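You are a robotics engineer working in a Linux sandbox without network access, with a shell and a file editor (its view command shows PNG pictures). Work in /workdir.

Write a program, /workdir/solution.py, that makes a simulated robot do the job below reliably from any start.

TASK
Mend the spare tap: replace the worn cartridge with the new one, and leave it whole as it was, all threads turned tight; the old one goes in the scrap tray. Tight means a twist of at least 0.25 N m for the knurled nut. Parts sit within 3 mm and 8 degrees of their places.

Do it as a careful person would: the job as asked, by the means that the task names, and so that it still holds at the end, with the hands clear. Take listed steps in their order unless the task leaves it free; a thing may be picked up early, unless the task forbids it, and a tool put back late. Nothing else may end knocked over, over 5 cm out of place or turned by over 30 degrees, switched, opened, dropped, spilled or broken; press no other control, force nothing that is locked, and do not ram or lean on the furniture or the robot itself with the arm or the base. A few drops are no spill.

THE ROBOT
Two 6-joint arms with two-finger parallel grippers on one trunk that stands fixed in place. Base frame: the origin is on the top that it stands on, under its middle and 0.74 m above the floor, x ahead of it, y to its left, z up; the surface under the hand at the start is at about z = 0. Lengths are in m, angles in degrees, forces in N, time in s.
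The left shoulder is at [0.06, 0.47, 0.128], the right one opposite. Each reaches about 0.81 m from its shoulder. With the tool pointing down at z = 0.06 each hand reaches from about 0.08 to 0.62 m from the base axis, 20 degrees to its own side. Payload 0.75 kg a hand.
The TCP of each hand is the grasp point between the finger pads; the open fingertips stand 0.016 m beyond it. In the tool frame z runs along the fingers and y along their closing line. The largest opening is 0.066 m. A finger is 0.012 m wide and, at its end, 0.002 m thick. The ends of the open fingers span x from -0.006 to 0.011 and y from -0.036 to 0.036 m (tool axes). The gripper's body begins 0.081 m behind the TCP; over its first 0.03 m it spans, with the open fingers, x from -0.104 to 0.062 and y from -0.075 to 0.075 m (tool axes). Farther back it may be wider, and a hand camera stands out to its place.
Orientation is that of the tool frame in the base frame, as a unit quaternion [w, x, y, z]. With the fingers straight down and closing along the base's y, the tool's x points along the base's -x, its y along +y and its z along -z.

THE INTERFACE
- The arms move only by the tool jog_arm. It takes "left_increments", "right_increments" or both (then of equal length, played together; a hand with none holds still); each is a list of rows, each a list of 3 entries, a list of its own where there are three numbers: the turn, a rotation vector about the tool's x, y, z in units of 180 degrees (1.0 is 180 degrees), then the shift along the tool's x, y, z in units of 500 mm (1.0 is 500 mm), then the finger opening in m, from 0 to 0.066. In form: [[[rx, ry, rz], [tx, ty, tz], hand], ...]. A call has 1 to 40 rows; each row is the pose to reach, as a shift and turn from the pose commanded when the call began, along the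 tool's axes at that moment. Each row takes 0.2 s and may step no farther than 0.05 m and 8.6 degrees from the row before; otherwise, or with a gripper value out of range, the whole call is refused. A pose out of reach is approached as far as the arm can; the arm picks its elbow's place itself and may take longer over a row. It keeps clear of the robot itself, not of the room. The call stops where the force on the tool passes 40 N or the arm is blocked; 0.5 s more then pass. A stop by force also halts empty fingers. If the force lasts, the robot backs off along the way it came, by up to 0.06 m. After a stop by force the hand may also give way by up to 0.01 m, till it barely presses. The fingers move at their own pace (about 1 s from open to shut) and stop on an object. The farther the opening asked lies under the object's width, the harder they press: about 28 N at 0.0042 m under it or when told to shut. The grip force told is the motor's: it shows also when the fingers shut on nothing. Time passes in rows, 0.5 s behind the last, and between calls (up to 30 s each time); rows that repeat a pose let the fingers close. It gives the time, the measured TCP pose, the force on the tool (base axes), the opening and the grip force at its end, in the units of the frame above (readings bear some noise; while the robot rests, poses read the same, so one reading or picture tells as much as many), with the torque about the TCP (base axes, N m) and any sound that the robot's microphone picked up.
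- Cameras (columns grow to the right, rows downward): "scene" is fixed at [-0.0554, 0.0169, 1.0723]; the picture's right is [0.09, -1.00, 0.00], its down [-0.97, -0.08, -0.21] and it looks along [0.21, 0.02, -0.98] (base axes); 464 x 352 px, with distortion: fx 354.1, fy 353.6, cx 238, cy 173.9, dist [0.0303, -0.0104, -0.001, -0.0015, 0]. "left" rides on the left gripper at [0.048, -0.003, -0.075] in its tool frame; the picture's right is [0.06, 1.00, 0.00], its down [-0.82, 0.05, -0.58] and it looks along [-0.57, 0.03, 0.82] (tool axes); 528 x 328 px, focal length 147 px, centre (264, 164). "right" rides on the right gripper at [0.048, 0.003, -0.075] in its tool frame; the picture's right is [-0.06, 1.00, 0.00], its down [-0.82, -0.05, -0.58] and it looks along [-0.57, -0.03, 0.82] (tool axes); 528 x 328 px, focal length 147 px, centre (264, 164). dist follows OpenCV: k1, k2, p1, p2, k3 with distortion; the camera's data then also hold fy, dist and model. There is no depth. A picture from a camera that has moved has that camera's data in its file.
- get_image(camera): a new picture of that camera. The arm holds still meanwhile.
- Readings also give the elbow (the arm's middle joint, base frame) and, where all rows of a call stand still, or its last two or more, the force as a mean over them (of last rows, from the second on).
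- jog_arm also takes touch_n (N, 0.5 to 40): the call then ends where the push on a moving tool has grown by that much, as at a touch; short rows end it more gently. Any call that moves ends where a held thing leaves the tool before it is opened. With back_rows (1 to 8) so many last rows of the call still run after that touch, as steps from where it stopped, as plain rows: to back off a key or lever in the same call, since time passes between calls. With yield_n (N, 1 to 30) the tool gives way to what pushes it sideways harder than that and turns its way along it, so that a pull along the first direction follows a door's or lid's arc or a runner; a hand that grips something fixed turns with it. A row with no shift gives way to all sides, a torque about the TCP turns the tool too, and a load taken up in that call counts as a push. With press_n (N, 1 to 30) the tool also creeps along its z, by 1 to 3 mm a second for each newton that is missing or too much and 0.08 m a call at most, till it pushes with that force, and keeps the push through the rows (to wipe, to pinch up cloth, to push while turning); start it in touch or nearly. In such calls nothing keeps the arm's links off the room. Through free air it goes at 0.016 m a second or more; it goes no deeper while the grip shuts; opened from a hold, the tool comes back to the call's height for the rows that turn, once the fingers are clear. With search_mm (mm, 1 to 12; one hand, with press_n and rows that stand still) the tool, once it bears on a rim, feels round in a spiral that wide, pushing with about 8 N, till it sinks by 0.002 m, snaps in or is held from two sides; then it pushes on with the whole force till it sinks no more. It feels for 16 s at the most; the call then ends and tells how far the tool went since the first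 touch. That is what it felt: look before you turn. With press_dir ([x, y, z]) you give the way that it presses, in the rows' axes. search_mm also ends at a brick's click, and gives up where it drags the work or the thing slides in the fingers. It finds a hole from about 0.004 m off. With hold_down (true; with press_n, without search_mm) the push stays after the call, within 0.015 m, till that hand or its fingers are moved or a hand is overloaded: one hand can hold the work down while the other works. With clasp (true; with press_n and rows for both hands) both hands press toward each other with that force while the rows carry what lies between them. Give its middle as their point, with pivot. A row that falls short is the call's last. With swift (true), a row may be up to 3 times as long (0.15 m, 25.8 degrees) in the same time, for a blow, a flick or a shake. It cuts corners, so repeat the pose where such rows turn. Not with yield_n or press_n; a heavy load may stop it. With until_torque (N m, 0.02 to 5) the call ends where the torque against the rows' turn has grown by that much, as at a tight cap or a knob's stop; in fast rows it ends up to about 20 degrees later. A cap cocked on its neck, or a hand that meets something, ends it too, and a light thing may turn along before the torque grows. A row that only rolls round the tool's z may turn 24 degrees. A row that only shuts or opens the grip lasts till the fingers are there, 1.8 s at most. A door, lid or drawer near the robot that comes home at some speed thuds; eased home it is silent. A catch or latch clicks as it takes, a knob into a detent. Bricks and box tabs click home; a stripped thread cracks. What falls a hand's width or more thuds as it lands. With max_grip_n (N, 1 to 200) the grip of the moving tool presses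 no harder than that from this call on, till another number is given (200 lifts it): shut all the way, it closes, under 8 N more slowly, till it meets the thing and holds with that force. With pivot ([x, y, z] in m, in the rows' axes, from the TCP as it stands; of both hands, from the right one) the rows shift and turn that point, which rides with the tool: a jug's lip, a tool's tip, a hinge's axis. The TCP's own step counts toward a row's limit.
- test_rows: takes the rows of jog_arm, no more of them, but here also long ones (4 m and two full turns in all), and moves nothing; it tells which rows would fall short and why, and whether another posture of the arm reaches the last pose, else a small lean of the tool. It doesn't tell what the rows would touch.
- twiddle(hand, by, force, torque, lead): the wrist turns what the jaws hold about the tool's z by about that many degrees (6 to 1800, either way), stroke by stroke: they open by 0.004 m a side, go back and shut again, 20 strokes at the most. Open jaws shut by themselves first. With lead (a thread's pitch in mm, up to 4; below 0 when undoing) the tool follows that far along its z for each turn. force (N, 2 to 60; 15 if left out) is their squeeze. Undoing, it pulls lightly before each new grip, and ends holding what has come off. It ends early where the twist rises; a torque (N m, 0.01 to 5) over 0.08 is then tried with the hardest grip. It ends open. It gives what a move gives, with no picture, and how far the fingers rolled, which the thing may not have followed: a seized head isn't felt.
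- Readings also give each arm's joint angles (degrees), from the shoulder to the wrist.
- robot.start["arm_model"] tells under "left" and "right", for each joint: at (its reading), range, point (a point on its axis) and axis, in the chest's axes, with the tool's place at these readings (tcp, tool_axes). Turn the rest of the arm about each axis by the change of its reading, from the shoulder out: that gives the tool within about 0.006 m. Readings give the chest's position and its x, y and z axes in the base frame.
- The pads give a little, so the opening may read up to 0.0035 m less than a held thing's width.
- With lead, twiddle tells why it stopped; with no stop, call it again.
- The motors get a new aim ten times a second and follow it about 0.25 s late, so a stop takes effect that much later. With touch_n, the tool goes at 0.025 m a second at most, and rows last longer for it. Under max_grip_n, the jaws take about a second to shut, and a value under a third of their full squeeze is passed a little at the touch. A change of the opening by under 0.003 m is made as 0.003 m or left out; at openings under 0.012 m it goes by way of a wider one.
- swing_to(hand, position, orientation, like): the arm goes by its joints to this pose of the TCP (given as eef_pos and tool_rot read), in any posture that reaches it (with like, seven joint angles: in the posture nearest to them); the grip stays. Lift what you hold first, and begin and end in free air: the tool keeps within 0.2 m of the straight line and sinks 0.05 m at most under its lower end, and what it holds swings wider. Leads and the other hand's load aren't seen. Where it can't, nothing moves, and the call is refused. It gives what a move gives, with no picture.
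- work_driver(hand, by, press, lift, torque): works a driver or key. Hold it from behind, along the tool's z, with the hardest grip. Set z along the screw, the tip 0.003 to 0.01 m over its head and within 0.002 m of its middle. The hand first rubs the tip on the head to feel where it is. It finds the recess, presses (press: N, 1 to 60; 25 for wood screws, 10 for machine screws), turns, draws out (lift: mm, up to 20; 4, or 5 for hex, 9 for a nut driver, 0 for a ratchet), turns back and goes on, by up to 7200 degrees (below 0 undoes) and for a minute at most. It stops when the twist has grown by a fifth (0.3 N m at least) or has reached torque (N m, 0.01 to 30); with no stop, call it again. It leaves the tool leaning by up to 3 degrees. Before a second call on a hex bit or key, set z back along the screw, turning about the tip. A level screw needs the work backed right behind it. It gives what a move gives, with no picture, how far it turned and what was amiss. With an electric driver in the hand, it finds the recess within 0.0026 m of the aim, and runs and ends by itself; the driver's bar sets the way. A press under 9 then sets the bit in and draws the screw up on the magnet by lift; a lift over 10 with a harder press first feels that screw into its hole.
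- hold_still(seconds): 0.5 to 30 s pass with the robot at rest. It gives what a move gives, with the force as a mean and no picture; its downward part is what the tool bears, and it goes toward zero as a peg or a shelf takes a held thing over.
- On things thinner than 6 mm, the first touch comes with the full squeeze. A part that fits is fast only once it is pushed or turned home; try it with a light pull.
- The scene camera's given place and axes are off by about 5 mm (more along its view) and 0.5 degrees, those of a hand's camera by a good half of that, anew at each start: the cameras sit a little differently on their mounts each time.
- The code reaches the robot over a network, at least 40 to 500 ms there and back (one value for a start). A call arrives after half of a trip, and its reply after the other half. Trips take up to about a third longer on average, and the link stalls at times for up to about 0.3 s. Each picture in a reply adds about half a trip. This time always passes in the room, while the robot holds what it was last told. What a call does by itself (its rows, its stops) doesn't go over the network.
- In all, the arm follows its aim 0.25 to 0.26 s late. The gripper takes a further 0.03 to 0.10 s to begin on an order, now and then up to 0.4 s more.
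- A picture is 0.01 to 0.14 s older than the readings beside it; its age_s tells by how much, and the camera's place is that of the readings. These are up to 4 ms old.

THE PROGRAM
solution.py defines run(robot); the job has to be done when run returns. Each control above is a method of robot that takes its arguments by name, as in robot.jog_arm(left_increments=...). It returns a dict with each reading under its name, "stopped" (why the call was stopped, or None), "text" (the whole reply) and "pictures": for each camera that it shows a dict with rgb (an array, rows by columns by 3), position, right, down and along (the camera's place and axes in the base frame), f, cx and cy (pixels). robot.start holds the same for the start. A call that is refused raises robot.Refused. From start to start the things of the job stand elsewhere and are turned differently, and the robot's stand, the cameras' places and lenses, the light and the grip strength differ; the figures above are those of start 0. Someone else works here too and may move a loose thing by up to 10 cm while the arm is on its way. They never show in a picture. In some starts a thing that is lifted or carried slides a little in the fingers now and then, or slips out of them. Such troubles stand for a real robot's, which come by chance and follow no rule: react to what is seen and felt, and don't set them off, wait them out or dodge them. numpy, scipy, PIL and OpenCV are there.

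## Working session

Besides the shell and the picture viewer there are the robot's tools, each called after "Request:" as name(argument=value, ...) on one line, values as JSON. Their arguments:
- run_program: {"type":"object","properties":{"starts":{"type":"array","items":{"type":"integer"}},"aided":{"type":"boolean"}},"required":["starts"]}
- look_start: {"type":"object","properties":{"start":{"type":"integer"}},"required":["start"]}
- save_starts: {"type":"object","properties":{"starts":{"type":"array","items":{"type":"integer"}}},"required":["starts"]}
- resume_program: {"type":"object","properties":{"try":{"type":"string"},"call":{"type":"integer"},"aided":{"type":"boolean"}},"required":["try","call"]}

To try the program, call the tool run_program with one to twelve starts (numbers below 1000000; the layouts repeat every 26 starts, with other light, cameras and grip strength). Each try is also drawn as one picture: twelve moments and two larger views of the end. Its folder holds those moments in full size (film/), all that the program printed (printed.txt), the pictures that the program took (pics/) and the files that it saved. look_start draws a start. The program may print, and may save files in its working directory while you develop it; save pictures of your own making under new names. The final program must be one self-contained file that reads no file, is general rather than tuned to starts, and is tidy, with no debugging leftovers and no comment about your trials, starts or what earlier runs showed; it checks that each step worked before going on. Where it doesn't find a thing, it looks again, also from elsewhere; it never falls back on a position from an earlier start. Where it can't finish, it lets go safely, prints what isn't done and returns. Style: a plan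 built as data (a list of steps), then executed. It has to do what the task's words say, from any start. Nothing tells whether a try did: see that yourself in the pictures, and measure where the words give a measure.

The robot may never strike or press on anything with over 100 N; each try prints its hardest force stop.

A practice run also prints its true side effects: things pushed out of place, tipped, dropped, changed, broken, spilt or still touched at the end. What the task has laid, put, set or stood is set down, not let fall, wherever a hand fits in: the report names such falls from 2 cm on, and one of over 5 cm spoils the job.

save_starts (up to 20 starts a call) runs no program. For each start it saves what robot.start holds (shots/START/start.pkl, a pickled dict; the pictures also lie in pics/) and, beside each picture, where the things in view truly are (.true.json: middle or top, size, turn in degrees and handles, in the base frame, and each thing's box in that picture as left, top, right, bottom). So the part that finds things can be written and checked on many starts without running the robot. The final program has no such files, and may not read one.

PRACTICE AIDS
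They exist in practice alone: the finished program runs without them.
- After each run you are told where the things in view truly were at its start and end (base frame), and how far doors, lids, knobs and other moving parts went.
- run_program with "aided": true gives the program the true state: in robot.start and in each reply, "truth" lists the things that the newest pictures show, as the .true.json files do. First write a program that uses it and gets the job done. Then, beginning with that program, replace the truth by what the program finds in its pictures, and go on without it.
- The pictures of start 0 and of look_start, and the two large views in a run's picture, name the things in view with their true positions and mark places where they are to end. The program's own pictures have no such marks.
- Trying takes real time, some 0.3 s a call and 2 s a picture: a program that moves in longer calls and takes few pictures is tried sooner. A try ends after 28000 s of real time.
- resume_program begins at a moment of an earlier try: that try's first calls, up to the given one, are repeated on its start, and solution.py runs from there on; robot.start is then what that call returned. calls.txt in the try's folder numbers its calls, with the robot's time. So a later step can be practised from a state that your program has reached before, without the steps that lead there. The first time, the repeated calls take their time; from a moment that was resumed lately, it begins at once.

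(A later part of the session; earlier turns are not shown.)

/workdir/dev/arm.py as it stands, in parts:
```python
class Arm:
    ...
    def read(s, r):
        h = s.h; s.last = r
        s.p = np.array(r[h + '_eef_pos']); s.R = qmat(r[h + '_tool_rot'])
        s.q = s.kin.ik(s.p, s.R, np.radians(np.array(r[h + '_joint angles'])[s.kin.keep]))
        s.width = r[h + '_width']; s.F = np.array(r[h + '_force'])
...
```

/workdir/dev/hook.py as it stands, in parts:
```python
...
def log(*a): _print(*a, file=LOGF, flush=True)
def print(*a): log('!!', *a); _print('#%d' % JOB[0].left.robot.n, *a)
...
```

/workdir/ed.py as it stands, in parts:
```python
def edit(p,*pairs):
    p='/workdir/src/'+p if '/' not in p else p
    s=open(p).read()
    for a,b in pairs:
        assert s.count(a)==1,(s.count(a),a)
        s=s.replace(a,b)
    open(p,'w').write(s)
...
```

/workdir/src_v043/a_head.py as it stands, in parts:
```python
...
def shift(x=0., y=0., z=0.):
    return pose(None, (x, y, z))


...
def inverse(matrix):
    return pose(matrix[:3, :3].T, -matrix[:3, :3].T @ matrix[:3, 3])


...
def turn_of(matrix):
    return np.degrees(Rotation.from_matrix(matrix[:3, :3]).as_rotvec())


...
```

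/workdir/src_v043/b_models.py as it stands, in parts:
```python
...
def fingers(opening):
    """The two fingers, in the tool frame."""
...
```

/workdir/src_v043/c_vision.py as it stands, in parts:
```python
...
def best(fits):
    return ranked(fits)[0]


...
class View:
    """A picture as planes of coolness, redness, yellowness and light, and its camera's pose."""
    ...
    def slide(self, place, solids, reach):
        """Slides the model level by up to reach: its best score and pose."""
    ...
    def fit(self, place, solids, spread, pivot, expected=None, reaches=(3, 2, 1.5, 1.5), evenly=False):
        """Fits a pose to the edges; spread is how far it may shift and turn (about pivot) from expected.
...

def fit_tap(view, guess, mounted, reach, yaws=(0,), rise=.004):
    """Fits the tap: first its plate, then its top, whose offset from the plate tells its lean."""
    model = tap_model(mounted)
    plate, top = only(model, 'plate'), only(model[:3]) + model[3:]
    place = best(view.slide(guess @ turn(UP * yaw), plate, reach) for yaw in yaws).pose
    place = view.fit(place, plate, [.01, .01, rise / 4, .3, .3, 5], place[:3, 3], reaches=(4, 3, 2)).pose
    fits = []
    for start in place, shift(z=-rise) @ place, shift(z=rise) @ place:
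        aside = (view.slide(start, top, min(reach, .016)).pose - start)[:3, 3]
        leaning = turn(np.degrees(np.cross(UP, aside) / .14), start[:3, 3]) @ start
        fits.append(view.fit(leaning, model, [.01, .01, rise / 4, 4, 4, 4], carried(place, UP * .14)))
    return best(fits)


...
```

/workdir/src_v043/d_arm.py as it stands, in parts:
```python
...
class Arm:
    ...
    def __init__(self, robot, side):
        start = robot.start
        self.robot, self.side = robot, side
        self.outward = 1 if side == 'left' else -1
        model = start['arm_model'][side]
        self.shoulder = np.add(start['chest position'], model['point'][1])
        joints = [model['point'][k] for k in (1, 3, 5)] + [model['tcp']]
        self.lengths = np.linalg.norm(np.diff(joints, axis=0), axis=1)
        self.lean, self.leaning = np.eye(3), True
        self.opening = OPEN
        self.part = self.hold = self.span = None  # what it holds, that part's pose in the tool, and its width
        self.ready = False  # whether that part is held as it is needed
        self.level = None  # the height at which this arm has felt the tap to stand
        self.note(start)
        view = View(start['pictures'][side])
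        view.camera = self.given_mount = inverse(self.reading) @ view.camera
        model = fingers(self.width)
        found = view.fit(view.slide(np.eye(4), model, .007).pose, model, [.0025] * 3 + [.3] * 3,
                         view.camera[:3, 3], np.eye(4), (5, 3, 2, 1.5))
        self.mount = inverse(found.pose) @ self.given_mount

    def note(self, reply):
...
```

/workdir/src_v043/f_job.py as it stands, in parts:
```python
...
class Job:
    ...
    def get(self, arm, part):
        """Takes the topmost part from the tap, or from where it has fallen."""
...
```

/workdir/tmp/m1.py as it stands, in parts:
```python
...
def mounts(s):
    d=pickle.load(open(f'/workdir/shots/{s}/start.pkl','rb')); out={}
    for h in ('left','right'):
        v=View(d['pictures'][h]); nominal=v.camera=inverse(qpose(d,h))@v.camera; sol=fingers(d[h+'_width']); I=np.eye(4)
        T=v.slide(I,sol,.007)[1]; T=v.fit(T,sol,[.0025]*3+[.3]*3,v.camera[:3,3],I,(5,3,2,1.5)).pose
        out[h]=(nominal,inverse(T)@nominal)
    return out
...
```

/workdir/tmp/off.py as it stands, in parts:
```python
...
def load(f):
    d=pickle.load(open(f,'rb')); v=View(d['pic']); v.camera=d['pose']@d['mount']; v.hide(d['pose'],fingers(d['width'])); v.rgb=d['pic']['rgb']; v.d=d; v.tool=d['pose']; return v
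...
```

```bash
cd /workdir && sed -n 74,128p src/b_models.py && cat > tmp/h1.py <<'E'
import glob,re,pickle,numpy as np,os
rows=[]
for d in sorted(glob.glob('/workdir/runs/03[3-9]_*')+glob.glob('/workdir/runs/04[124]_*')):
    if not os.path.exists(d+'/log.txt') or not os.path.exists(d+'/s07.pkl'): continue
    st=pickle.load(open(d+'/s07.pkl','rb'))[2]; m=st['main']; lv=st[m].get('level')
    L=open(d+'/log.txt').read()
    a=L.find('take off the mixer handle'); b=L.find('> take %s limiter ring'%m)
    zs=[float(x) for x in re.findall(r'fit_tap [\d.]+ \[\s*[-\d.]+\s+[-\d.]+\s+([-\d.]+)\]',L[a:b])]
    n=L.find('put in the new cartridge'); e=L.find('put on the thrust washer')
    zn=[float(x) for x in re.findall(r'fit_tap [\d.]+ \[\s*[-\d.]+\s+[-\d.]+\s+([-\d.]+)\]',L[n:e])] if n>0 else []
    if zs: print(d[-12:],m[0],'felt',lv and round(lv*1000,1),'seen',zs[:3],'new',zn[:4]); 
    if lv is not None and zs: rows.append((lv*1000,zs[0],zs[-1]))
r=np.array(rows); print(len(r),'felt',r[:,0].mean(),r[:,0].std(),r[:,0].min(),r[:,0].max()); e=r[:,2]-r[:,0]; print('seen-felt',e.mean(),e.std(),np.sort(e)[[0,1,2,3,-3,-2,-1]]); print(np.corrcoef(r.T))
E
python3 tmp/h1.py
```

```text
def cartridge(foot=0., tint=ANY):
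    """As much of a cartridge as stands above foot."""
    pieces = [(.034, 'cartridge', cylinder(.015, foot, .034), tint),
              (.034, 'rib', box((-.017, -.015), (-.002, .002), (max(foot, .012), .034)), RED),
              (.054, 'cartridge', cylinder(.0095, max(foot, .034), .054), ANY),
              (.074, 'cartridge', box((-.0047, .0047), (-.0047, .0047), (max(foot, .054), .074)), ANY)]
    return [Solid(name, corners, [Edge(contrast)]) for top, name, corners, contrast in pieces if top > foot]


STANDING, LYING, PROPPED, INVERTED = (turn((0, tilt, 0)) for tilt in (0, 90, 135, 180))
SIDEWAYS = [turn((0, -8, 0)) @ turn((tilt, 0, 0)) for tilt in (90, -90)]
SOCKET = box((-.0047, .0047), (-.0047, .0047), [0])[[0, 1, 3, 2, 0]]

# rests: how it can lie on the table; seat: the height of its foot on the tap; grip: the height over its foot at which
# the fingers take it for the tap, and its width there; waists: the same for standing it up again, the best first;
# entry: how far over its seat it meets the narrowest fit; slack: how far over it it counts as home.
WORN = Part('worn cartridge', cartridge(), [STANDING, LYING], .107, .074, Grip(.046, .0185),
            [Grip(.047, .0185), Grip(.019, .031), Grip(.067, .009)], .026, .007)
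NEW = WORN._replace(name='new cartridge', solids=cartridge(0, BLUE), grip=Grip(.065, .009), keyed=True)
WASHER = Part('thrust washer', [Solid('washer', cylinder(.0165, 0, .004), [Edge(ANY), rim(ANY, .0105, .004)])],
              [STANDING, LYING], .141, .004, Grip(.0035, .033), [Grip(.002, .033)], .02, .005)
NUT = Part('knurled nut',
           [Solid('nut', cylinder(.0227, 0, .025), [Edge(GOLD), rim(ANY, .0105, .025), rim(ANY, .0198, 0, BELOW),
                                                    rim(ANY, .0105, .023, BENEATH)])],
           [STANDING, LYING, INVERTED], .123, .025, Grip(.01, .047), [Grip(.0125, .047)], .022, .003)
LOOSE_NUT = NUT._replace(seat=.1285, entry=.0165)
RING = Part('limiter ring', [Solid('ring', cylinder(.0144, 0, .008), [Edge(RED), rim(ANY, .0102, .008)])],
            [STANDING, LYING], .148, .008, Grip(.008, .028), [Grip(.004, .028)], .013, .004)
DOME = Part('dome cover',
            [Solid('dome', np.vstack([cylinder(.026, 0, .042), circle(.0213, .047)]),
                   [Edge(ANY), rim(ANY, .026, .042), rim(ANY, .0213, .047), rim(ANY, .011, .047),
                    rim(ANY, .026, 0, BELOW), rim(ANY, .0238, 0, BELOW), rim(ANY, .011, .045, BENEATH)])],
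            [STANDING, LYING, PROPPED, INVERTED], .115, .047, Grip(.021, .053), [Grip(.023, .053)], .033, .006)
HANDLE = Part('mixer handle',
              [Solid('handle', cylinder(.019, 0, .022),
                     [Edge(ANY, None, BESIDE), rim(ANY, .019, 0, BELOW), Edge(DARK, SOCKET, BELOW)]),
               Solid('handle', box((-.08, -.018), (-.008, .008), (.017, .0205)), [Edge(ANY)]),
               Solid('handle', cylinder(.019, .018, .024), [rim(ANY, .0187, .0222), rim(ANY, .0174, .024)])],
              [STANDING, INVERTED, *SIDEWAYS], .166, .024, Grip(.0095, .038), [Grip(.006, .038)], .0155, .003, True)
STACK = [WASHER, NUT, RING, DOME, HANDLE]
PARTS = {part.name: part for part in [WORN, NEW] + STACK}
DROOP = turn([0, -3, 0])
PITCH = .0015  # of the nut's thread
PLATE_TOP = .0195

BODY = [Solid('plate', box((-.06, .06), (-.075, .075), (0, PLATE_TOP)), [Edge(BLUE)]),
        Solid('body', cylinder(.0312, PLATE_TOP, .024), [Edge(ANY)]),
        Solid('spout', box((-.119, -.02), (-.013, .013), (.06, .09))),
        Solid('body', cylinder(.026, .09, .115), [rim(ANY, .026, .115)])]
PLATE_EDGES = [Solid('edge', np.array(ends)) for ends in combinations(BODY[0].corners, 2)
               if np.sum(ends[0] != ends[1]) == 1]
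NECK = Solid('body', cylinder(.0195, .115, .133), [Edge(GOLD), rim(ANY, .0163, .133)])

# The leaflet's frame lies in the middle of its foot line; its sloping card is made up of strips.
LEAFLET = [Solid('leaflet', carried(turn((0, -55, 0)), box((x, x + .018), (-.21, .21), [0])))
/033_start65 r felt -1.6 seen [-6.3, -0.6, -1.3] new [2.3]
/033_start66 r felt -1.4 seen [-5.6, -2.2, -1.0] new [5.2]
/033_start67 r felt 0.6 seen [3.1, 0.1, 1.5] new [0.2]
/033_start68 l felt 0.6 seen [-0.5, -1.0, -0.0] new [0.4]
/033_start69 r felt 1.9 seen [-0.4, 4.0, 4.1] new [-4.7]
/033_start70 r felt -2.8 seen [-4.4, -1.6, -3.5] new [-1.6]
/033_start71 r felt -4.4 seen [-2.9, -5.5, -5.9] new [-3.9]
/033_start72 r felt -2.0 seen [0.3, 1.5, -0.6] new [12.7]
/033_start73 l felt 2.8 seen [1.4, 0.3, 0.6] new [2.8]
/033_start74 r felt -1.7 seen [-2.6, -3.3, -1.1] new [-1.4]
/033_start75 l felt 0.0 seen [-0.9, -1.2, 0.8] new [0.2]
/033_start76 r felt -1.0 seen [-2.0, -2.1, -3.3] new [2.5]
/035_start89 r felt 1.0 seen [3.5, 0.3, 2.2] new [-2.0, -2.4, -1.3, -4.4]
/035_start90 r felt 1.4 seen [2.9, 3.9, 4.2] new [7.0, 8.4, 10.3, -1.2]
/035_start91 r felt -1.5 seen [0.3, -2.7, -1.1] new [6.3, 2.9, 2.3, -0.2]
/035_start92 r felt -0.8 seen [-0.2, -2.2, -0.2] new [7.5, 10.7, 12.1, 4.0]
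/035_start94 l felt 0.5 seen [4.3, -0.3, 1.2] new [0.5, 0.7]
/035_start97 r felt -4.5 seen [-1.7, -5.4, -4.1] new [5.0, 5.8, 5.1, -2.0]
036_start100 r felt -1.7 seen [-1.1, -3.5, -0.5] new [-1.2, -2.4, -3.2, -0.8]
036_start101 l felt -0.2 seen [5.4, 1.3, 3.2] new [-0.2, 0.0]
036_start102 r felt -1.3 seen [-3.0, -2.4, -2.4] new [2.4, 8.4, 8.6, 4.0]
036_start103 r felt -2.8 seen [-2.1, -0.7, 5.2] new [0.7, 6.4, 6.2, 1.4]
036_start104 r felt 0.6 seen [-2.3, 1.7, -2.9] new [-0.0, 1.6, 6.4, -6.9]
/036_start97 r felt -4.5 seen [-1.7, -5.7, -4.4] new [4.3, 5.1, 4.5, -2.6]
/036_start98 r felt -1.8 seen [-0.4, -4.0, -2.9] new [6.6, 10.5, 12.2, 1.8]
/036_start99 l felt 2.7 seen [4.6, 4.5, 2.3] new [2.7, 2.9]
037_start105 r felt 0.4 seen [-1.8, -0.1, -0.1] new []
037_start106 l felt -3.6 seen [-5.2, -5.3, -3.9] new [-3.4, -3.4]
037_start107 r felt 1.3 seen [3.0, 0.5, 0.5] new [5.0, 1.1, 2.8]
037_start109 l felt 2.9 seen [6.4, 3.0, 3.2] new [3.1, 3.1, 3.1]
037_start112 l felt 4.0 seen [2.2, 2.6, 4.0] new []
037_start113 r felt 1.0 seen [2.5, -0.3, 0.8] new [-2.0, -1.0, -1.2, 1.0]
037_start114 r felt -1.8 seen [0.1, -1.6, -2.2] new [-4.7, -3.8]
037_start115 r felt 0.8 seen [3.7, 0.1, -0.5] new [-2.7, -4.2, -6.5]
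038_start119 r felt 0.8 seen [2.1, -0.3, 0.0] new []
038_start123 r felt -4.6 seen [-3.5, -7.1, -6.0] new []
038_start124 r felt -1.9 seen [-1.6, -2.5, -0.3] new [4.9, 5.7, 9.1, 10.7]
038_start126 r felt -1.7 seen [-2.7, -2.1, 0.5] new []
038_start127 l felt -0.2 seen [-0.7, -0.3, 1.9] new []
039_start117 r felt -1.7 seen [8.2, 4.8, 4.5] new [4.6, 5.6, 3.8]
039_start118 r felt -1.2 seen [0.8, -2.8, -1.8] new []
039_start119 r felt 0.7 seen [0.9, -0.5, 0.3] new []
039_start120 l felt 0.6 seen [-0.6, -1.2, 0.4] new [0.4, 0.6]
039_start121 r felt 1.8 seen [0.5, 1.4, 2.4] new [-3.3, -4.0, -5.0]
039_start122 r felt -3.0 seen [-0.0, -3.5, -1.8] new [-4.8, -4.9, -1.2]
039_start123 r felt -4.6 seen [-3.8, -7.0, -4.3] new [0.6, 2.6, 1.9, -3.1]
039_start124 r felt -1.8 seen [-0.2, -1.6, -1.5] new [5.4, 9.0, 10.8, 10.0]
039_start125 l felt 2.3 seen [2.4, 2.0, 2.0] new [2.5, 2.1]
039_start127 l felt 0.1 seen [-0.5, -1.3, 0.5] new [0.1, 0.3]
039_start128 r felt -1.1 seen [-3.0, -3.4, 0.2] new []
041_start119 r felt 0.6 seen [2.1, -0.2, 0.0] new [2.7, -1.2, -0.7, 6.5]
041_start120 l felt 0.5 seen [-2.0, -1.5, 0.4] new [0.5, 0.5]
041_start133 r felt 1.3 seen [1.0, -2.0, -0.3] new [-1.0, 1.3, 2.4]
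041_start142 r felt 1.4 seen [4.9, 0.8, 2.6] new [-1.4, -2.4, -6.6]
041_start143 r felt -1.6 seen [-2.4, -2.9, -1.3] new [0.7, 2.0, 0.4, -0.6]
041_start144 r felt -1.0 seen [0.7, -2.1, -0.7] new []
041_start145 r felt 0.8 seen [2.3, 0.0, 2.2] new [2.6, 3.7, -0.3, 6.7]
041_start146 l felt 0.4 seen [-0.1, 0.8, 2.3] new [0.6, 0.6]
041_start147 r felt 1.7 seen [-1.6, 0.3, 2.2] new [-6.1, -6.0, -6.2]
041_start148 r felt -2.9 seen [-5.4, -4.0, -3.1] new [-6.2, -4.4, -3.2]
041_start149 r felt -4.7 seen [-4.5, -5.2, -5.2] new [0.0, 18.9, 10.5, 12.3]
041_start150 r felt -1.9 seen [-1.4, -1.5, -1.4] new [4.3, 12.2, 11.7, 10.4]
042_start142 r felt 1.5 seen [4.0, 0.6, 2.3] new [-1.2, -2.2, -3.9]
042_start144 r felt -1.3 seen [-1.4, -2.1, -0.7] new [6.1, 6.4, 8.4]
042_start148 r felt -2.8 seen [-3.7, -3.7, -3.2] new [-2.8, -3.2]
042_start151 l felt 2.7 seen [0.8, 0.7, 3.1] new [2.7, 2.5]
042_start152 r felt -1.7 seen [-2.9, -2.9, -1.5] new [-2.0, 0.3]
042_start153 l felt 0.0 seen [3.1, -0.4, -0.2] new [0.0, 0.2]
042_start154 r felt -1.6 seen [-5.5, -4.3, -2.7] new [2.0, 1.7, 3.4]
042_start155 r felt -2.9 seen [0.0, -3.6, -2.1] new [-0.5, -1.0]
042_start156 r felt -0.1 seen [2.8, 0.1, 2.1] new [0.3, 0.6, -2.5]
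042_start157 r felt 0.5 seen [2.8, 0.1, -0.4] new [-3.3, 1.3, -2.4, 0.8]
042_start158 l felt -3.5 seen [-0.8, -4.2, -4.3] new []
042_start159 r felt 0.9 seen [-1.6, -0.4, 2.1] new []
044_start167 r felt 1.1 seen [2.5, -0.4, 1.9] new []
044_start168 r felt None seen [-6.8, -10.5, -11.3] new []
75 felt -0.5999040673638631 2.028616095095268 -4.699999999999954 4.007194947709375
seen-felt 0.267904067363863 1.311422167313099 [-2.4 -2.3 -1.6 -1.5  2.4  3.4  6.2]
[[1.         0.60892258 0.85075105]
 [0.60892258 1.         0.67926672]
 [0.85075105 0.67926672 1.        ]]
```

```bash
cd /workdir && export OMP_NUM_THREADS=1 OPENBLAS_NUM_THREADS=1 && cat tmp/data.py | head -50; sed -n 30,68p src/b_models.py; cat > tmp/h2.py <<'E'
import glob,pickle,numpy as np,os
from scipy.spatial.transform import Rotation as R
np.set_printoptions(precision=1,suppress=True)
seen=set()
for d in sorted(glob.glob('/workdir/runs/04[124]_*')+glob.glob('/workdir/runs/03[5-9]_*')):
    s=d.split('start')[1]
    if not os.path.exists(d+'/s00.pkl') or s in seen: continue
    seen.add(s)
    st=pickle.load(open(d+'/s00.pkl','rb'))[2]
    o=[]
    for h in 'left','right':
        a=st[h]; o+=[(a['mount']-a['given_mount'])[:3,3]*1000, np.degrees(R.from_matrix(a['mount'][:3,:3]@a['given_mount'][:3,:3].T).as_rotvec())]
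    print(s,*o)
E
python3 tmp/h2.py
```

```text
exec(open('/workdir/tmp/off.py').read())
def truth_in(v,name):
    return next((t for t in v.d['truth'] or [] if t['name']==name and 'centre' in t),None)
def samples(name,kinds=('close',),runs='034'):
    for d in sorted(glob.glob('/workdir/runs/%s_*'%runs)):
        for t in pickle.load(open(d+'/tags.pkl','rb')):
            if t[1] in kinds and (len(t)<3 or t[2]==name):
                v=load(d+'/v%03d.pkl'%t[0]); v.tag='%s:%d'%(d.split('start')[1],t[0]); v.extra=t[3:]; v.start=int(d.split('start')[1]); tr=truth_in(v,name)
                if tr: yield v,tr
def crop(v,c,half=32,s=3,items=(),title=''):
    p=v.project(np.eye(4),[c])[0][0]; x=int(np.clip(p[0],half,528-half)); y=int(np.clip(p[1],half,328-half))
    return overlay(v,v.rgb,items,s,(x-half,y-half,x+half,y+half),title)
    return np.array([[x, y, z] for x in xs for y in ys for z in zs], float)


def corners_of(solids):
    return np.vstack([solid.corners for solid in solids])


def placed(place, solids):
    return [Solid(name, carried(place, corners),
                  [edge if edge.line is None else edge._replace(line=carried(place, edge.line)) for edge in edges])
            for name, corners, edges in solids]


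def only(solids, *names):
    """The solids of other names keep no edges: they merely hide what lies behind them."""
    return [solid if solid.name in names else Solid(solid.name, solid.corners) for solid in solids]


PAD = np.array([.0025, 0, .009])  # the point of the tool that is to lie on a gripped part's axis
TIPS = .017


def fingers(opening):
    """The two fingers, in the tool frame."""
    edge = np.array([[.015, .0177, -.02], [.0076, .0021, .016], [.0076, .0003, .016],
                     [-.002, .0003, .016], [-.0162, .004, -.025]]) + [0, opening / 2, 0]
    root = box((-.023, .02), (opening / 2 + .008, opening / 2 + .03), (-.045,))
    return [Solid('finger', np.vstack([edge, root]) * [1, side, 1], [Edge(GREY, edge * [1, side, 1])])
            for side in (-1, 1)]


def blades(opening):
    """Points that outline the fingers, in the tool frame."""
    levels = (.016, .004, .002), (-.002, .009, .01), (-.02, .016, .018), (-.045, .021, .03)
    return np.vstack([box(np.linspace(-half, half, 3) + .002, np.outer([-1, 1], np.add(opening / 2, [0, flare])).flat,
                          [z]) for z, half, flare in levels])


# Points that outline the gripper's rail, its camera and bracket, and the wrist.
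89 [-2.7 -1.3  0.5] [ 0.  -0.1  0.1] [ 0.2 -1.1  2.2] [-0.2 -0.1  0.3]
90 [-4.4 -0.5  3.2] [-0.1  0.1 -0. ] [-0.   2.2 -2.1] [-0.1 -0.2  0.1]
91 [ 0.3  1.1 -3. ] [-0.  -0.1 -0. ] [1.7 0.  2.8] [ 0.1  0.1 -0.1]
92 [1.2 1.  1.1] [-0.1 -0.1 -0. ] [-2.5  0.5 -0.1] [ 0.2 -0.  -0.1]
94 [ 1.1  1.8 -4.8] [-0. -0. -0.] [-2.7 -0.2  3.7] [ 0.  -0.2  0.2]
97 [ 0.3 -1.4 -2.5] [ 0.1  0.1 -0.1] [-1.4 -3.1 -3.9] [-0.1 -0.   0.2]
100 [-1.7 -1.6  2.3] [-0.1 -0.  -0.1] [0.4 3.1 1. ] [-0.1 -0.1  0. ]
101 [ 0.8  0.6 -4. ] [-0.1  0.   0.3] [ 0.4 -1.8 -1.7] [0.1 0.  0.1]
102 [-3.3  0.8  5.9] [-0.2  0.1  0.1] [ 2.4 -2.  -0. ] [0.  0.  0.1]
103 [ 3.9  0.4 -6.6] [-0.1 -0.  -0. ] [-0.9 -0.3  4.7] [ 0.  -0.1  0.1]
104 [-2.4  1.2  3.9] [-0.  -0.1  0.1] [ 2.6 -0.2 -2.4] [-0.1  0.   0.3]
98 [ 3.6  2.5 -4.3] [-0.2 -0.  -0.1] [1.  1.6 1. ] [-0.1 -0.   0.2]
99 [-4.2 -0.5  0.2] [ 0.  -0.1 -0.2] [ 0.1 -2.7  4.4] [ 0.1  0.1 -0.1]
105 [-2.5  1.4 -2.2] [-0.2 -0.2  0.1] [-3.4  0.8  3.2] [-0.   0.  -0.1]
106 [-4.2  0.5  1.1] [-0.2 -0.3  0.3] [-1.   2.6  1.1] [ 0.  -0.1 -0.2]
107 [-0.5 -2.9 -4. ] [ 0.1 -0.  -0.1] [-3.1  0.   1.8] [ 0.1 -0.1  0.2]
108 [0.7 0.2 2. ] [ 0.2  0.1 -0.1] [-1.  -0.5  2. ] [ 0.  -0.1  0.1]
109 [ 2.2 -1.9  0.3] [ 0.1  0.  -0.1] [-0.5 -0.9 -3.5] [ 0.1 -0.1  0.1]
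110 [-1.1 -0.3  0.4] [-0.  -0.   0.1] [1.8 2.2 0.8] [-0.2 -0.1  0.2]
111 [-0.1  0.4  1.5] [0.1 0.2 0.1] [ 0.  -0.3 -3.3] [ 0.  -0.2  0. ]
112 [-2.7  2.   2.3] [-0.2  0.   0.3] [-5.4  1.8  2.8] [0. 0. 0.]
113 [ 0.5 -1.4 -5. ] [ 0.1  0.  -0.2] [-2.7  1.3  0.1] [ 0.  -0.1  0.1]
114 [-2.1 -0.8 -3.1] [-0.   0.1 -0. ] [-2.5 -1.1  4. ] [ 0.1 -0.1 -0. ]
115 [-0.9  1.1  3.3] [-0.  -0.1 -0.1] [-3.8 -0.7 -0.3] [-0.  -0.2  0.1]
116 [-1.5 -2.   3.4] [-0.   0.   0.1] [1.3 0.2 0.5] [ 0.1 -0.  -0.2]
117 [ 0.3 -0.2  2.3] [-0.   0.  -0.1] [-4.2  1.   1.4] [ 0.1  0.  -0.4]
118 [-1.4 -0.7 -2.8] [-0.1  0.1 -0.1] [ 2.1 -0.8 -1.7] [-0.1  0.   0.3]
119 [ 1.6  0.6 -3.6] [-0.1  0.  -0.1] [-4.  -1.   5.5] [0.1 0.1 0.1]
120 [-0.3  2.1 -0.9] [-0.1 -0.1  0.1] [-2.5  0.2  3.5] [-0.2 -0.   0.1]
121 [-1.1  0.4  1.7] [-0.3 -0.   0.3] [-1.5  0.2 -1.6] [0.2 0.  0.1]
122 [ 0.   1.2 -3.4] [-0.1 -0.1 -0. ] [ 2.9  0.  -2.4] [ 0.1  0.  -0. ]
123 [ 0.2 -1.6  5.3] [0.  0.1 0.1] [-1.7  0.5  2. ] [ 0.1 -0.1 -0. ]
124 [ 0.9 -1.7 -0. ] [-0.1  0.   0.2] [-0.8  1.8 -2.1] [-0.  -0.1  0. ]
125 [-0.2  1.8 -1.4] [ 0.  -0.2 -0. ] [-2.6 -3.8  1.1] [ 0.1 -0.1  0.2]
126 [-5.7  2.5  1.5] [-0.1  0.  -0.3] [-2.2  1.   0.3] [0. 0. 0.]
127 [-3.3  0.8  1.4] [ 0.  -0.1  0.1] [-4.2  2.2  2.2] [-0.1 -0.  -0.1]
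128 [ 0.7 -0.8  0.4] [-0.   0.2  0.1] [-0.9 -1.3  4.1] [-0.1 -0.   0.1]
133 [ 2.8 -1.2 -5.9] [ 0.  -0.1  0. ] [-0.6 -4.3 -2.9] [ 0.1 -0.   0. ]
142 [-0.7 -0.7 -0.7] [ 0.1  0.1 -0.1] [-2.   1.4  0.7] [ 0.1 -0.  -0. ]
143 [ 0.9  2.2 -0.8] [-0.2 -0.   0.2] [ 0.7 -1.1 -4.4] [ 0.  -0.2  0. ]
144 [-1.8  1.2 -3.9] [-0.2 -0.   0.1] [ 2.9 -3.1 -4. ] [ 0.  -0.   0.1]
145 [-0.   0.5 -2.9] [-0.1  0.1  0.1] [-0.2  1.1 -0.4] [-0.1 -0.1  0.3]
146 [-0.9  1.7  2.1] [-0.1  0.1  0.1] [-1.7 -0.5  5. ] [ 0.1 -0.  -0. ]
147 [-2.1 -2.2  3.9] [ 0.1 -0.1 -0.2] [1.5 1.7 1.1] [-0.   0.1  0.1]
148 [ 1.5 -0.5 -3.4] [ 0.3  0.  -0.4] [ 2.  -3.4 -2.6] [-0.3 -0.   0.4]
149 [-5.7  1.8  5.2] [ 0.   0.  -0.2] [-1.6 -1.1  3.1] [-0.1 -0.1  0.2]
150 [-0.4 -1.  -1. ] [ 0.1 -0.  -0.1] [ 0.9  0.  -2.9] [ 0.  -0.2  0.1]
151 [0.1 1.2 2.8] [-0.1  0.1  0. ] [ 0.3 -0.8  3.9] [ 0.1 -0.1  0.3]
152 [ 3.1  0.3 -5.3] [-0.1  0.  -0. ] [ 0.5 -4.2 -4.5] [ 0.1 -0.1  0.1]
153 [ 0.7  2.4 -1.8] [-0.2 -0.1  0.2] [-1.2 -0.4 -1.1] [ 0.1 -0.   0.1]
154 [0.6 3.8 1.1] [-0.1  0.  -0.1] [ 3.   1.9 -3.7] [-0.1  0.1  0.1]
155 [-0.7  2.  -2.2] [-0.1  0.  -0.3] [1.2 0.5 1.8] [-0.1  0.1  0.2]
156 [ 2.9 -2.1 -4.9] [ 0.2  0.  -0.2] [-2.   0.1  4.7] [-0.1 -0.1  0.2]
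157 [ 2.7  0.3 -4.1] [ 0.  -0.  -0.2] [-0.8  0.5 -5.1] [ 0.  -0.1 -0.1]
158 [-1.2  0.5  2.8] [-0.   0.1  0.3] [-1.2  1.   1.4] [ 0.  -0.1  0. ]
159 [-0.3  0.2 -4.5] [-0.1 -0.1  0. ] [0.3 0.9 1.3] [-0.1 -0.   0.3]
167 [-0.6  1.4  1.9] [ 0.  -0.1 -0.3] [ 2.2  0.6 -1.3] [-0.1  0.   0.2]
168 [ 2.1  1.  -2.1] [-0.2 -0.  -0. ] [-1.6 -4.   3.9] [ 0.4 -0.  -0.7]
```

View /workdir/runs/044_start168/pics/000_right.png

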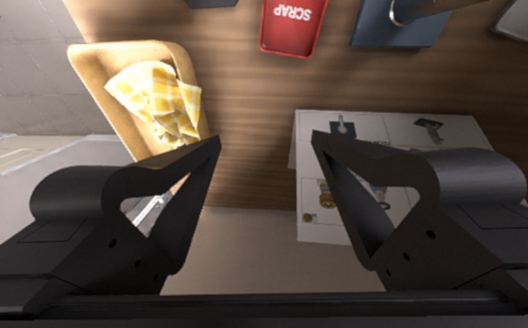

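```bash
cd /workdir && export OMP_NUM_THREADS=1 OPENBLAS_NUM_THREADS=1 && cat tmp/off.py | head -40; grep -n "def keep_changes" -A32 src/c_vision.py; cat > tmp/h3.py <<'E'
__name__='lib'; exec(open('/workdir/tmp/y6.py').read())
import json
from PIL import Image
def pics(d,side):
    for f in sorted(glob.glob(d+'/pics/*_%s.png'%side),key=lambda f:int(f.split('/')[-1].split('_')[0])):
        j=json.load(open(f[:-4]+'.json')); yield f,dict(j,rgb=np.array(Image.open(f).convert('RGB')))
def mfit(pic,given,width):
    view=View(pic); view.camera=given; model=fingers(width)
    found=view.fit(view.slide(np.eye(4),model,.007).pose,model,[.0025]*3+[.3]*3,view.camera[:3,3],np.eye(4),(5,3,2,1.5))
    return found.support,inverse(found.pose)@given
if __name__=='lib':
  for d in '044_start168','044_start167':
    d='/workdir/runs/'+d; st=pickle.load(open(d+'/s00.pkl','rb'))[2]
    for side in 'right',:
        g=st[side]['given_mount']
        for f,p in list(pics(d,side))[:14]:
            t0=time.time(); s,m=mfit(p,g,.066); print(f[-14:],'%.2f'%s,(m-g)[:3,3]*1000,turn_of(m@inverse(g)),'%.2f'%(time.time()-t0))
E
python3 tmp/h3.py
```

```text
import sys, pickle, glob, json, time
from PIL import Image
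for _f in sorted(glob.glob('/workdir/src/*.py')): exec(open(_f).read())
np.set_printoptions(precision=2,suppress=True,linewidth=220,floatmode='fixed',sign=' ')
def qpose(rd,h):
    q=rd[h+'_tool_rot']; return pose(Rotation.from_quat([q[1],q[2],q[3],q[0]]).as_matrix(),rd[h+'_eef_pos'])
def overlay(v,rgb,items,s=3,box=(150,10,380,230),title=''):
    im=((rgb/255.)**.7*255).astype(np.uint8); im=cv2.resize(im,None,fx=s,fy=s,interpolation=cv2.INTER_CUBIC)
    for place,solids in items:
      P,px,nr,ct,_=v.edges(place,solids)
      if not len(P): continue
      ms,ws=v.nearest_edge(px,nr,ct,1.5)
      for q,m,w in zip(px,ms,ws):
        c=(0,255,0) if w>.25 and abs(m)<.5 else (255,255,0) if w>.25 and abs(m)<1 else (255,0,255)
        cv2.circle(im,tuple(np.round(((q+.5)*s-.5)*8).astype(int)),7,c,-1,cv2.LINE_AA,3)
    im=np.ascontiguousarray(im[box[1]*s:box[3]*s,box[0]*s:box[2]*s]); cv2.putText(im,title,(3,14),0,.5,(0,255,255),1); return im
def grid(ims,n,out='/workdir/tmp/a.png'):
    h=max(i.shape[0] for i in ims); w=max(i.shape[1] for i in ims)
    W=np.zeros((h*((len(ims)+n-1)//n),w*n,3),np.uint8)
    for k,i in enumerate(ims): W[k//n*h:k//n*h+i.shape[0],k%n*w:k%n*w+i.shape[1]]=i
    Image.fromarray(W).save(out)
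def start_truth(s):
    T={}
    for f in glob.glob(f'/workdir/shots/{s%26}/pics/*.true.json'):
        for t in json.load(open(f))['things']:
            if 'centre' in t: T[t['name']]=t
    y=T['spare tap']['yaw']+90; a=np.array(T['spare tap']['centre'][:2])+.03*np.array([np.cos(np.radians(y)),np.sin(np.radians(y))])
    P={k:standing([*t['centre'][:2],0],t.get('yaw',0)+90) for k,t in T.items()}; P['tap']=standing([*a,0],y); return P
def load(f):
    d=pickle.load(open(f,'rb')); v=View(d['pic']); v.camera=d['pose']@d['mount']; v.hide(d['pose'],fingers(d['width'])); v.rgb=d['pic']['rgb']; v.d=d; v.tool=d['pose']; return v
def looks(run,s): return sorted(glob.glob(f'/workdir/runs/{run:03d}_start{s}/v*.pkl'))
85:    def keep_changes(self, before, blue=False):
86-        """Leaves out all that shows as in an earlier picture from about the same place, shaded or not.
87-
88-        With blue, all that is blue is kept as well.
89-        """
90-        light = [(view.planes[..., 3] * 255).astype(np.uint8) for view in (self, before)]
91-        flow = cv2.DISOpticalFlow_create(cv2.DISOpticalFlow_PRESET_FAST).calc(*light, None)
92-        old = before.sample(np.dstack(np.indices(self.hidden.shape)[::-1]) + flow)
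93-        old[..., 3] *= np.median(self.planes[..., 3] / (old[..., 3] + 1e-6))
94-        near = np.ones((3, 3), np.uint8)
95-        beyond = np.maximum(self.planes - cv2.dilate(old, near), cv2.erode(old, near) * [1, 1, 1, SHADE] - self.planes)
96-        self.hidden |= before.hidden
97-        self.changed = ((beyond > CHANGE).any(-1) | blue & (self.planes[..., 0] > .3)) & (self.hidden == 0)
98-        self.hidden |= cv2.dilate(cv2.blur(self.changed.astype(np.float32), (7, 7)), near) < .12
99-
100-    def novelty(self, place, solids):
101-        """How new a thing there is to the picture: 1 where a good part of its silhouette has changed."""
102-        silhouette = np.zeros_like(self.hidden)
103-        self.hide(place, solids, silhouette, 1)
104-        return min(self.changed[silhouette > 0].sum() / (.3 * silhouette.sum() + 1), 1)
105-
106-    def edges(self, place, solids, gap=2.):
107-        """Points on the edges that face the camera: position, pixel, outward normal, contrast and share."""
108-        hidden = np.zeros_like(self.hidden)
109-        found = [(np.zeros((0, 3)), np.zeros((0, 2)), np.zeros((0, 2)), np.zeros((0, 5)), np.zeros(0))]
110-        eye = carried(inverse(place), self.camera[:3, 3])
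111-        for solid in solids[::-1 if eye[2] > 0 else 1]:
112-            elevation = unit(eye - solid.corners.mean(0))[2]
113-            for contrast, line, (low, high) in solid.edges:
114-                if not low <= elevation <= high:
115-                    continue
116-                if line is None:
117-                    hull = cv2.convexHull(self.project(place, solid.corners)[0].astype(np.float32), returnPoints=False)
/000_right.png 0.68 [-1.59 -3.97  3.81] [ 0.44 -0.03 -0.71] 0.02
/006_right.png 0.94 [ 1.60 -0.92 -5.93] [ 0.10 -0.03  0.07] 0.02
/009_right.png 0.74 [-1.61 -4.01  3.21] [ 0.37  0.01 -0.59] 0.02
/013_right.png 0.89 [ 1.53 -0.99 -6.20] [ 0.11  0.04  0.01] 0.02
/054_right.png 0.94 [ 1.56 -1.06 -6.06] [ 0.09  0.05 -0.01] 0.02
/057_right.png 0.79 [-1.68 -4.15  3.82] [ 0.37 -0.05 -0.65] 0.02
/061_right.png 0.94 [ 1.49 -1.00 -5.67] [ 0.09  0.01  0.06] 0.02
/064_right.png 0.99 [ 1.61 -1.16 -5.98] [ 0.08  0.01 -0.04] 0.02
/068_right.png 0.91 [ 1.42 -0.96 -5.77] [ 0.06  0.05  0.08] 0.02
/071_right.png 0.57 [-2.05 -3.33  2.58] [ 0.08  0.07  0.25] 0.02
/075_right.png 0.67 [-1.81 -3.96  3.51] [ 0.28 -0.03 -0.46] 0.02
/079_right.png 0.76 [-1.63 -4.12  3.59] [ 0.41 -0.03 -0.66] 0.02
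/082_right.png 0.97 [ 1.44 -0.92 -5.85] [ 0.06  0.05  0.12] 0.02
/086_right.png 0.98 [ 1.56 -1.09 -5.96] [ 0.09  0.03 -0.01] 0.02
/000_right.png 0.84 [ 2.18  0.65 -1.26] [-0.06  0.01  0.22] 0.02
/006_right.png 1.00 [ 2.21  0.42 -1.47] [-0.05 -0.00  0.11] 0.02
/010_right.png 0.97 [ 2.18  0.47 -1.64] [-0.09  0.00  0.22] 0.02
/013_right.png 0.96 [ 2.38  0.55 -1.56] [-0.03 -0.09  0.17] 0.02
/053_right.png 1.00 [ 2.19  0.42 -1.41] [-0.07  0.01  0.13] 0.02
/056_right.png 0.95 [ 2.13  0.35 -1.38] [-0.07  0.03  0.11] 0.02
/060_right.png 0.89 [ 2.16  0.55 -1.75] [-0.11  0.01  0.22] 0.02
/064_right.png 0.86 [ 2.39  0.75 -1.58] [-0.03 -0.10  0.23] 0.02
/067_right.png 0.97 [ 2.31  0.68 -1.28] [-0.03 -0.06  0.26] 0.02
/071_right.png 0.83 [ 2.04  0.49 -1.82] [-0.02  0.03  0.10] 0.02
/075_right.png 0.72 [ 2.02  0.68 -1.79] [-0.11  0.10  0.22] 0.02
/079_right.png 0.99 [ 2.12  0.49 -1.54] [-0.08  0.01  0.21] 0.02
/083_right.png 0.98 [ 2.38  0.39 -1.23] [-0.14 -0.12  0.20] 0.02
/086_right.png 0.84 [ 2.32  0.68 -1.44] [-0.03 -0.08  0.20] 0.02
```

```bash
cd /workdir && export OMP_NUM_THREADS=1 OPENBLAS_NUM_THREADS=1 && cat > tmp/e1.py <<'E'
from ed import *
edit('d_arm.py',
("""        model = fingers(self.width)
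        found = view.fit(view.slide(np.eye(4), model, .007).pose, model, [.0025] * 3 + [.3] * 3,
                         view.camera[:3, 3], np.eye(4), (5, 3, 2, 1.5))
        self.mount = inverse(found.pose) @ self.given_mount
""","""        self.mount = inverse(fit_fingers(view, self.width).pose) @ self.given_mount
"""))
edit('c_vision.py',
("""def fit_tap(view,""",'''def fit_fingers(view, opening):
    """Fits the fingers in their own camera's picture, which may have been taken nearer to them or farther off."""
    model = fingers(opening)
    starts = [view.slide(shift(*view.camera[:3, 2] * depth), model, .007) for depth in np.arange(-.009, .01, .003)]
    return best(view.fit(place, model, [.0025] * 3 + [.3] * 3, view.camera[:3, 3], np.eye(4), (5, 3, 2, 1.5))
                for _, place in starts)


def fit_tap(view,'''))
E
python3 -c "exec(open('tmp/e1.py').read())"; cat runs/044_start168/pics/000_right.json | head -c 600; cat > tmp/h4.py <<'E'
src=open('/workdir/tmp/h3.py').read().split("if __name__=='lib'")[0]; exec(src)
G={h:pickle.load(open('/workdir/runs/044_start168/s00.pkl','rb'))[2][h]['given_mount'] for h in ('left','right')}
def new(pic,g):
    view=View(pic); view.camera=g; f=fit_fingers(view,.066); return f.support,inverse(f.pose)@g
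seen=set(); E=[]
for d in sorted(glob.glob('/workdir/runs/04[0-3]_*')+glob.glob('/workdir/runs/03[5-9]_*'))[::-1]:
    s=d.split('start')[1]
    if s in seen: continue
    seen.add(s)
    for side,g in G.items():
        it=pics(d,side); P=[next(it,None) for _ in range(4)]; P=[p for p in P if p]
        if len(P)<4 or '000_' not in P[0][0]: continue
        ref=max((new(p,g) for _,p in P[1:]),key=lambda r:r[0]); o=mfit(P[0][1],g,.066); n=new(P[0][1],g)
        eo,en=[np.linalg.norm((m-ref[1])[:3,3])*1000 for m in (o[1],n[1])]; E.append((eo,en,n[0]))
        if max(eo,en)>1.2: print(s,side,'old %.2f %.1f new %.2f %.1f ref %.2f'%(o[0],eo,n[0],en,ref[0]),(ref[1]-g)[:3,3]*1000,flush=True)
E=np.array(E); print(len(E),np.median(E,0),E.max(0),E.min(0))
E
time timeout 200 python3 tmp/h4.py
```

```text
{"position": [0.2395, -0.3412, 0.3929], "right": [0.0555, 0.9985, -0.0048], "down": [0.8227, -0.043, 0.5669], "along": [0.5658, -0.0354, -0.8238], "f": 147.0, "cx": 264.0, "cy": 164.0, "age_s": 0.025}168 right old 0.68 10.7 new 0.86 0.4 ref 0.94 [ 1.61 -0.91 -5.95]
167 right old 0.84 0.3 new 0.89 10.5 ref 1.00 [ 2.42  0.12 -1.54]
160 left old 0.82 0.7 new 0.85 12.1 ref 0.97 [ 0.15 -0.68 -2.07]
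159 right old 0.85 0.1 new 0.91 11.1 ref 0.97 [-0.09  0.92  1.27]
157 right old 0.86 0.2 new 0.90 11.5 ref 0.99 [-0.61  0.33 -5.05]
153 left old 0.80 0.8 new 0.87 11.7 ref 0.96 [-0.08  2.07 -0.91]
135 left old 0.70 11.2 new 0.73 0.5 ref 0.93 [-4.24  1.48  7.37]
134 left old 0.70 0.6 new 0.85 12.2 ref 0.99 [-0.59  0.24 -1.31]
122 right old 0.81 11.2 new 0.90 0.2 ref 0.92 [-0.29 -3.82  7.19]
118 right old 0.86 0.2 new 0.90 11.1 ref 0.99 [ 2.18 -1.19 -2.19]
117 right old 0.62 6.9 new 0.91 0.1 ref 0.99 [-6.11  2.54  7.65]
115 right old 0.82 0.5 new 0.82 11.1 ref 0.97 [-4.23 -0.98 -0.31]
112 left old 0.64 6.7 new 0.87 0.1 ref 0.98 [-4.61  0.16  8.92]
111 left old 0.82 1.4 new 0.82 1.4 ref 1.00 [-0.58  0.13  2.88]
101 left old 0.71 1.4 new 0.79 11.8 ref 0.89 [ 0.03 -0.01 -2.74]
101 right old 0.71 11.8 new 0.86 0.2 ref 0.82 [-2.89 -5.81  8.83]
94 left old 0.77 0.7 new 0.85 11.5 ref 0.93 [ 0.60  2.45 -3.64]
158 [ 0.22  0.22  0.92] [ 11.84  12.23   1.00] [ 0.03  0.03  0.66]
real	1m9.446s
user	1m5.530s
sys	0m1.990s
```

```bash
cd /workdir && export OMP_NUM_THREADS=1 OPENBLAS_NUM_THREADS=1 && cat > tmp/h5.py <<'E'
src=open('/workdir/tmp/h3.py').read().split("if __name__=='lib'")[0]; exec(src)
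G={h:pickle.load(open('/workdir/runs/044_start168/s00.pkl','rb'))[2][h]['given_mount'] for h in ('left','right')}
def new(pic,g):
    view=View(pic); view.camera=g; f=fit_fingers(view,.066); return f.support,inverse(f.pose)@g
seen=set(); OUT={}
for d in sorted(glob.glob('/workdir/runs/04[0-3]_*')+glob.glob('/workdir/runs/03[6-9]_*'))[::-1]:
    s=d.split('start')[1]
    if s in seen: continue
    seen.add(s)
    for side,g in G.items():
        if (s,side[0]) not in [('168','r'),('167','r'),('160','l'),('159','r'),('157','r'),('153','l'),('135','l'),('134','l'),('122','r'),('118','r'),('117','r'),('115','r'),('112','l'),('101','l'),('101','r')] and int(s)%3: continue
        it=pics(d,side); P=[next(it,None) for _ in range(8)]; P=[p for p in P if p]
        if len(P)<8 or '000_' not in P[0][0]: continue
        F=[new(p,g) for _,p in P]; OUT[s,side]=F
        med=np.median([m[:3,3] for _,m in F],0); e=[np.linalg.norm(m[:3,3]-med)*1000 for _,m in F]
        if max(e)>1.5: print(s,side,' '.join('%.2f/%.1f'%(f[0],x) for f,x in zip(F,e)),(med-g[:3,3])*1000,flush=True)
print(len(OUT)); pickle.dump(OUT,open('/workdir/tmp/mounts.pkl','wb'))
E
time timeout 200 python3 tmp/h5.py
```

```text
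167 right 0.89/10.6 1.00/0.0 0.97/0.2 0.96/0.2 0.99/0.1 0.94/0.2 0.88/0.2 0.87/0.4 [ 2.40  0.15 -1.56]
165 left 0.87/0.6 0.86/11.2 0.96/0.5 0.98/0.1 0.98/0.1 0.94/0.0 0.96/0.1 0.97/0.1 [-1.01  0.93 -2.80]
160 left 0.85/12.1 0.92/0.1 0.97/0.0 0.87/0.4 0.90/0.3 0.95/0.3 0.96/0.2 0.96/0.1 [ 0.12 -0.70 -2.05]
159 right 0.91/11.2 0.97/0.3 0.87/0.2 0.86/0.3 0.99/0.2 0.97/0.1 0.91/11.1 0.91/0.3 [-0.06  0.69  1.11]
157 right 0.90/11.4 0.92/0.0 0.93/0.1 0.99/0.0 1.00/0.2 0.94/0.1 0.81/10.9 0.89/0.2 [-0.61  0.30 -5.05]
156 left 0.86/0.1 0.89/0.2 0.78/10.6 0.93/0.2 0.96/0.2 0.98/0.2 0.97/0.1 0.93/0.1 [ 2.52 -2.09 -4.48]
153 left 0.87/11.7 0.89/11.5 0.89/0.3 0.96/0.1 0.92/11.6 0.98/0.5 0.93/0.4 0.90/0.1 [-0.16  2.01 -0.96]
153 right 0.87/0.2 0.74/0.2 0.84/0.7 0.82/11.2 0.98/0.3 0.96/0.2 0.93/0.2 0.95/0.1 [-0.97 -1.14 -0.98]
150 left 0.90/0.1 0.96/0.1 0.93/0.3 0.82/0.3 0.96/0.2 0.97/0.4 0.88/12.1 0.87/12.1 [-0.39 -1.05 -0.99]
150 right 0.94/0.2 0.99/0.0 0.90/0.1 0.97/0.2 1.00/0.1 0.98/0.0 0.87/10.9 1.00/0.1 [ 1.10 -0.28 -2.99]
147 right 0.97/0.4 0.95/0.1 0.86/0.4 0.92/0.3 0.95/0.2 0.92/0.1 0.91/0.3 0.87/10.7 [ 1.33  1.63  0.70]
135 left 0.73/10.3 0.71/0.2 0.73/0.2 0.93/10.8 0.89/10.8 0.77/0.6 0.93/0.3 0.94/0.2 [-1.01  4.86 -2.37]
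135 right 0.98/0.1 1.00/0.1 0.75/11.1 0.79/0.8 0.89/10.6 0.97/0.3 0.96/0.2 0.91/0.4 [ 0.46  0.21 -2.39]
134 left 0.85/12.2 0.80/12.0 0.99/0.1 0.93/12.0 0.93/0.4 0.91/0.3 0.97/0.1 0.90/0.1 [-0.67  0.22 -1.29]
126 right 0.87/0.2 0.85/0.1 0.84/0.1 0.97/0.1 0.95/0.2 0.89/0.0 0.88/11.6 0.82/0.4 [-1.72  0.74  0.29]
122 right 0.90/0.3 0.85/0.2 0.91/0.1 0.92/0.3 0.93/0.2 0.87/11.2 0.74/0.5 0.88/0.2 [-0.25 -3.65  6.98]
118 right 0.90/11.0 0.96/0.1 0.99/0.1 0.97/0.2 0.99/0.2 0.99/0.1 0.95/0.1 0.89/0.1 [ 2.22 -1.17 -2.12]
115 right 0.82/11.3 0.90/0.1 0.97/0.3 0.94/0.4 0.94/0.4 0.95/0.1 0.78/0.2 0.87/0.4 [-4.24 -1.05 -0.58]
99 left 0.94/0.1 0.97/0.1 0.98/0.1 0.98/0.0 0.90/0.0 0.92/0.1 0.47/4.5 0.43/9.2 [-4.38 -0.61 -0.14]
99 right 0.93/0.3 0.93/0.4 0.98/0.3 0.77/0.2 0.90/0.2 0.21/10.4 0.21/10.4 0.39/10.6 [ 0.30 -2.68  4.10]
102 left 0.93/0.1 0.97/0.0 0.87/0.3 0.94/0.0 0.88/0.0 0.87/0.1 0.95/0.1 0.40/9.8 [-3.26  0.99  5.90]
102 right 0.89/0.0 0.98/0.1 0.97/0.1 0.98/0.1 0.74/0.5 0.95/0.0 0.91/0.1 0.50/5.4 [ 2.55 -1.97 -0.25]
101 left 0.79/11.8 0.82/11.9 0.76/0.3 0.89/0.0 0.95/0.1 0.83/0.5 0.44/5.2 0.83/0.4 [ 0.07  0.02 -2.72]
101 right 0.86/8.7 0.82/8.6 0.74/3.8 0.60/4.3 0.27/7.6 0.36/8.1 0.45/9.2 0.93/3.7 [ 0.84 -2.25  1.92]
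58
real	0m47.693s
user	0m45.667s
sys	0m1.347s
```

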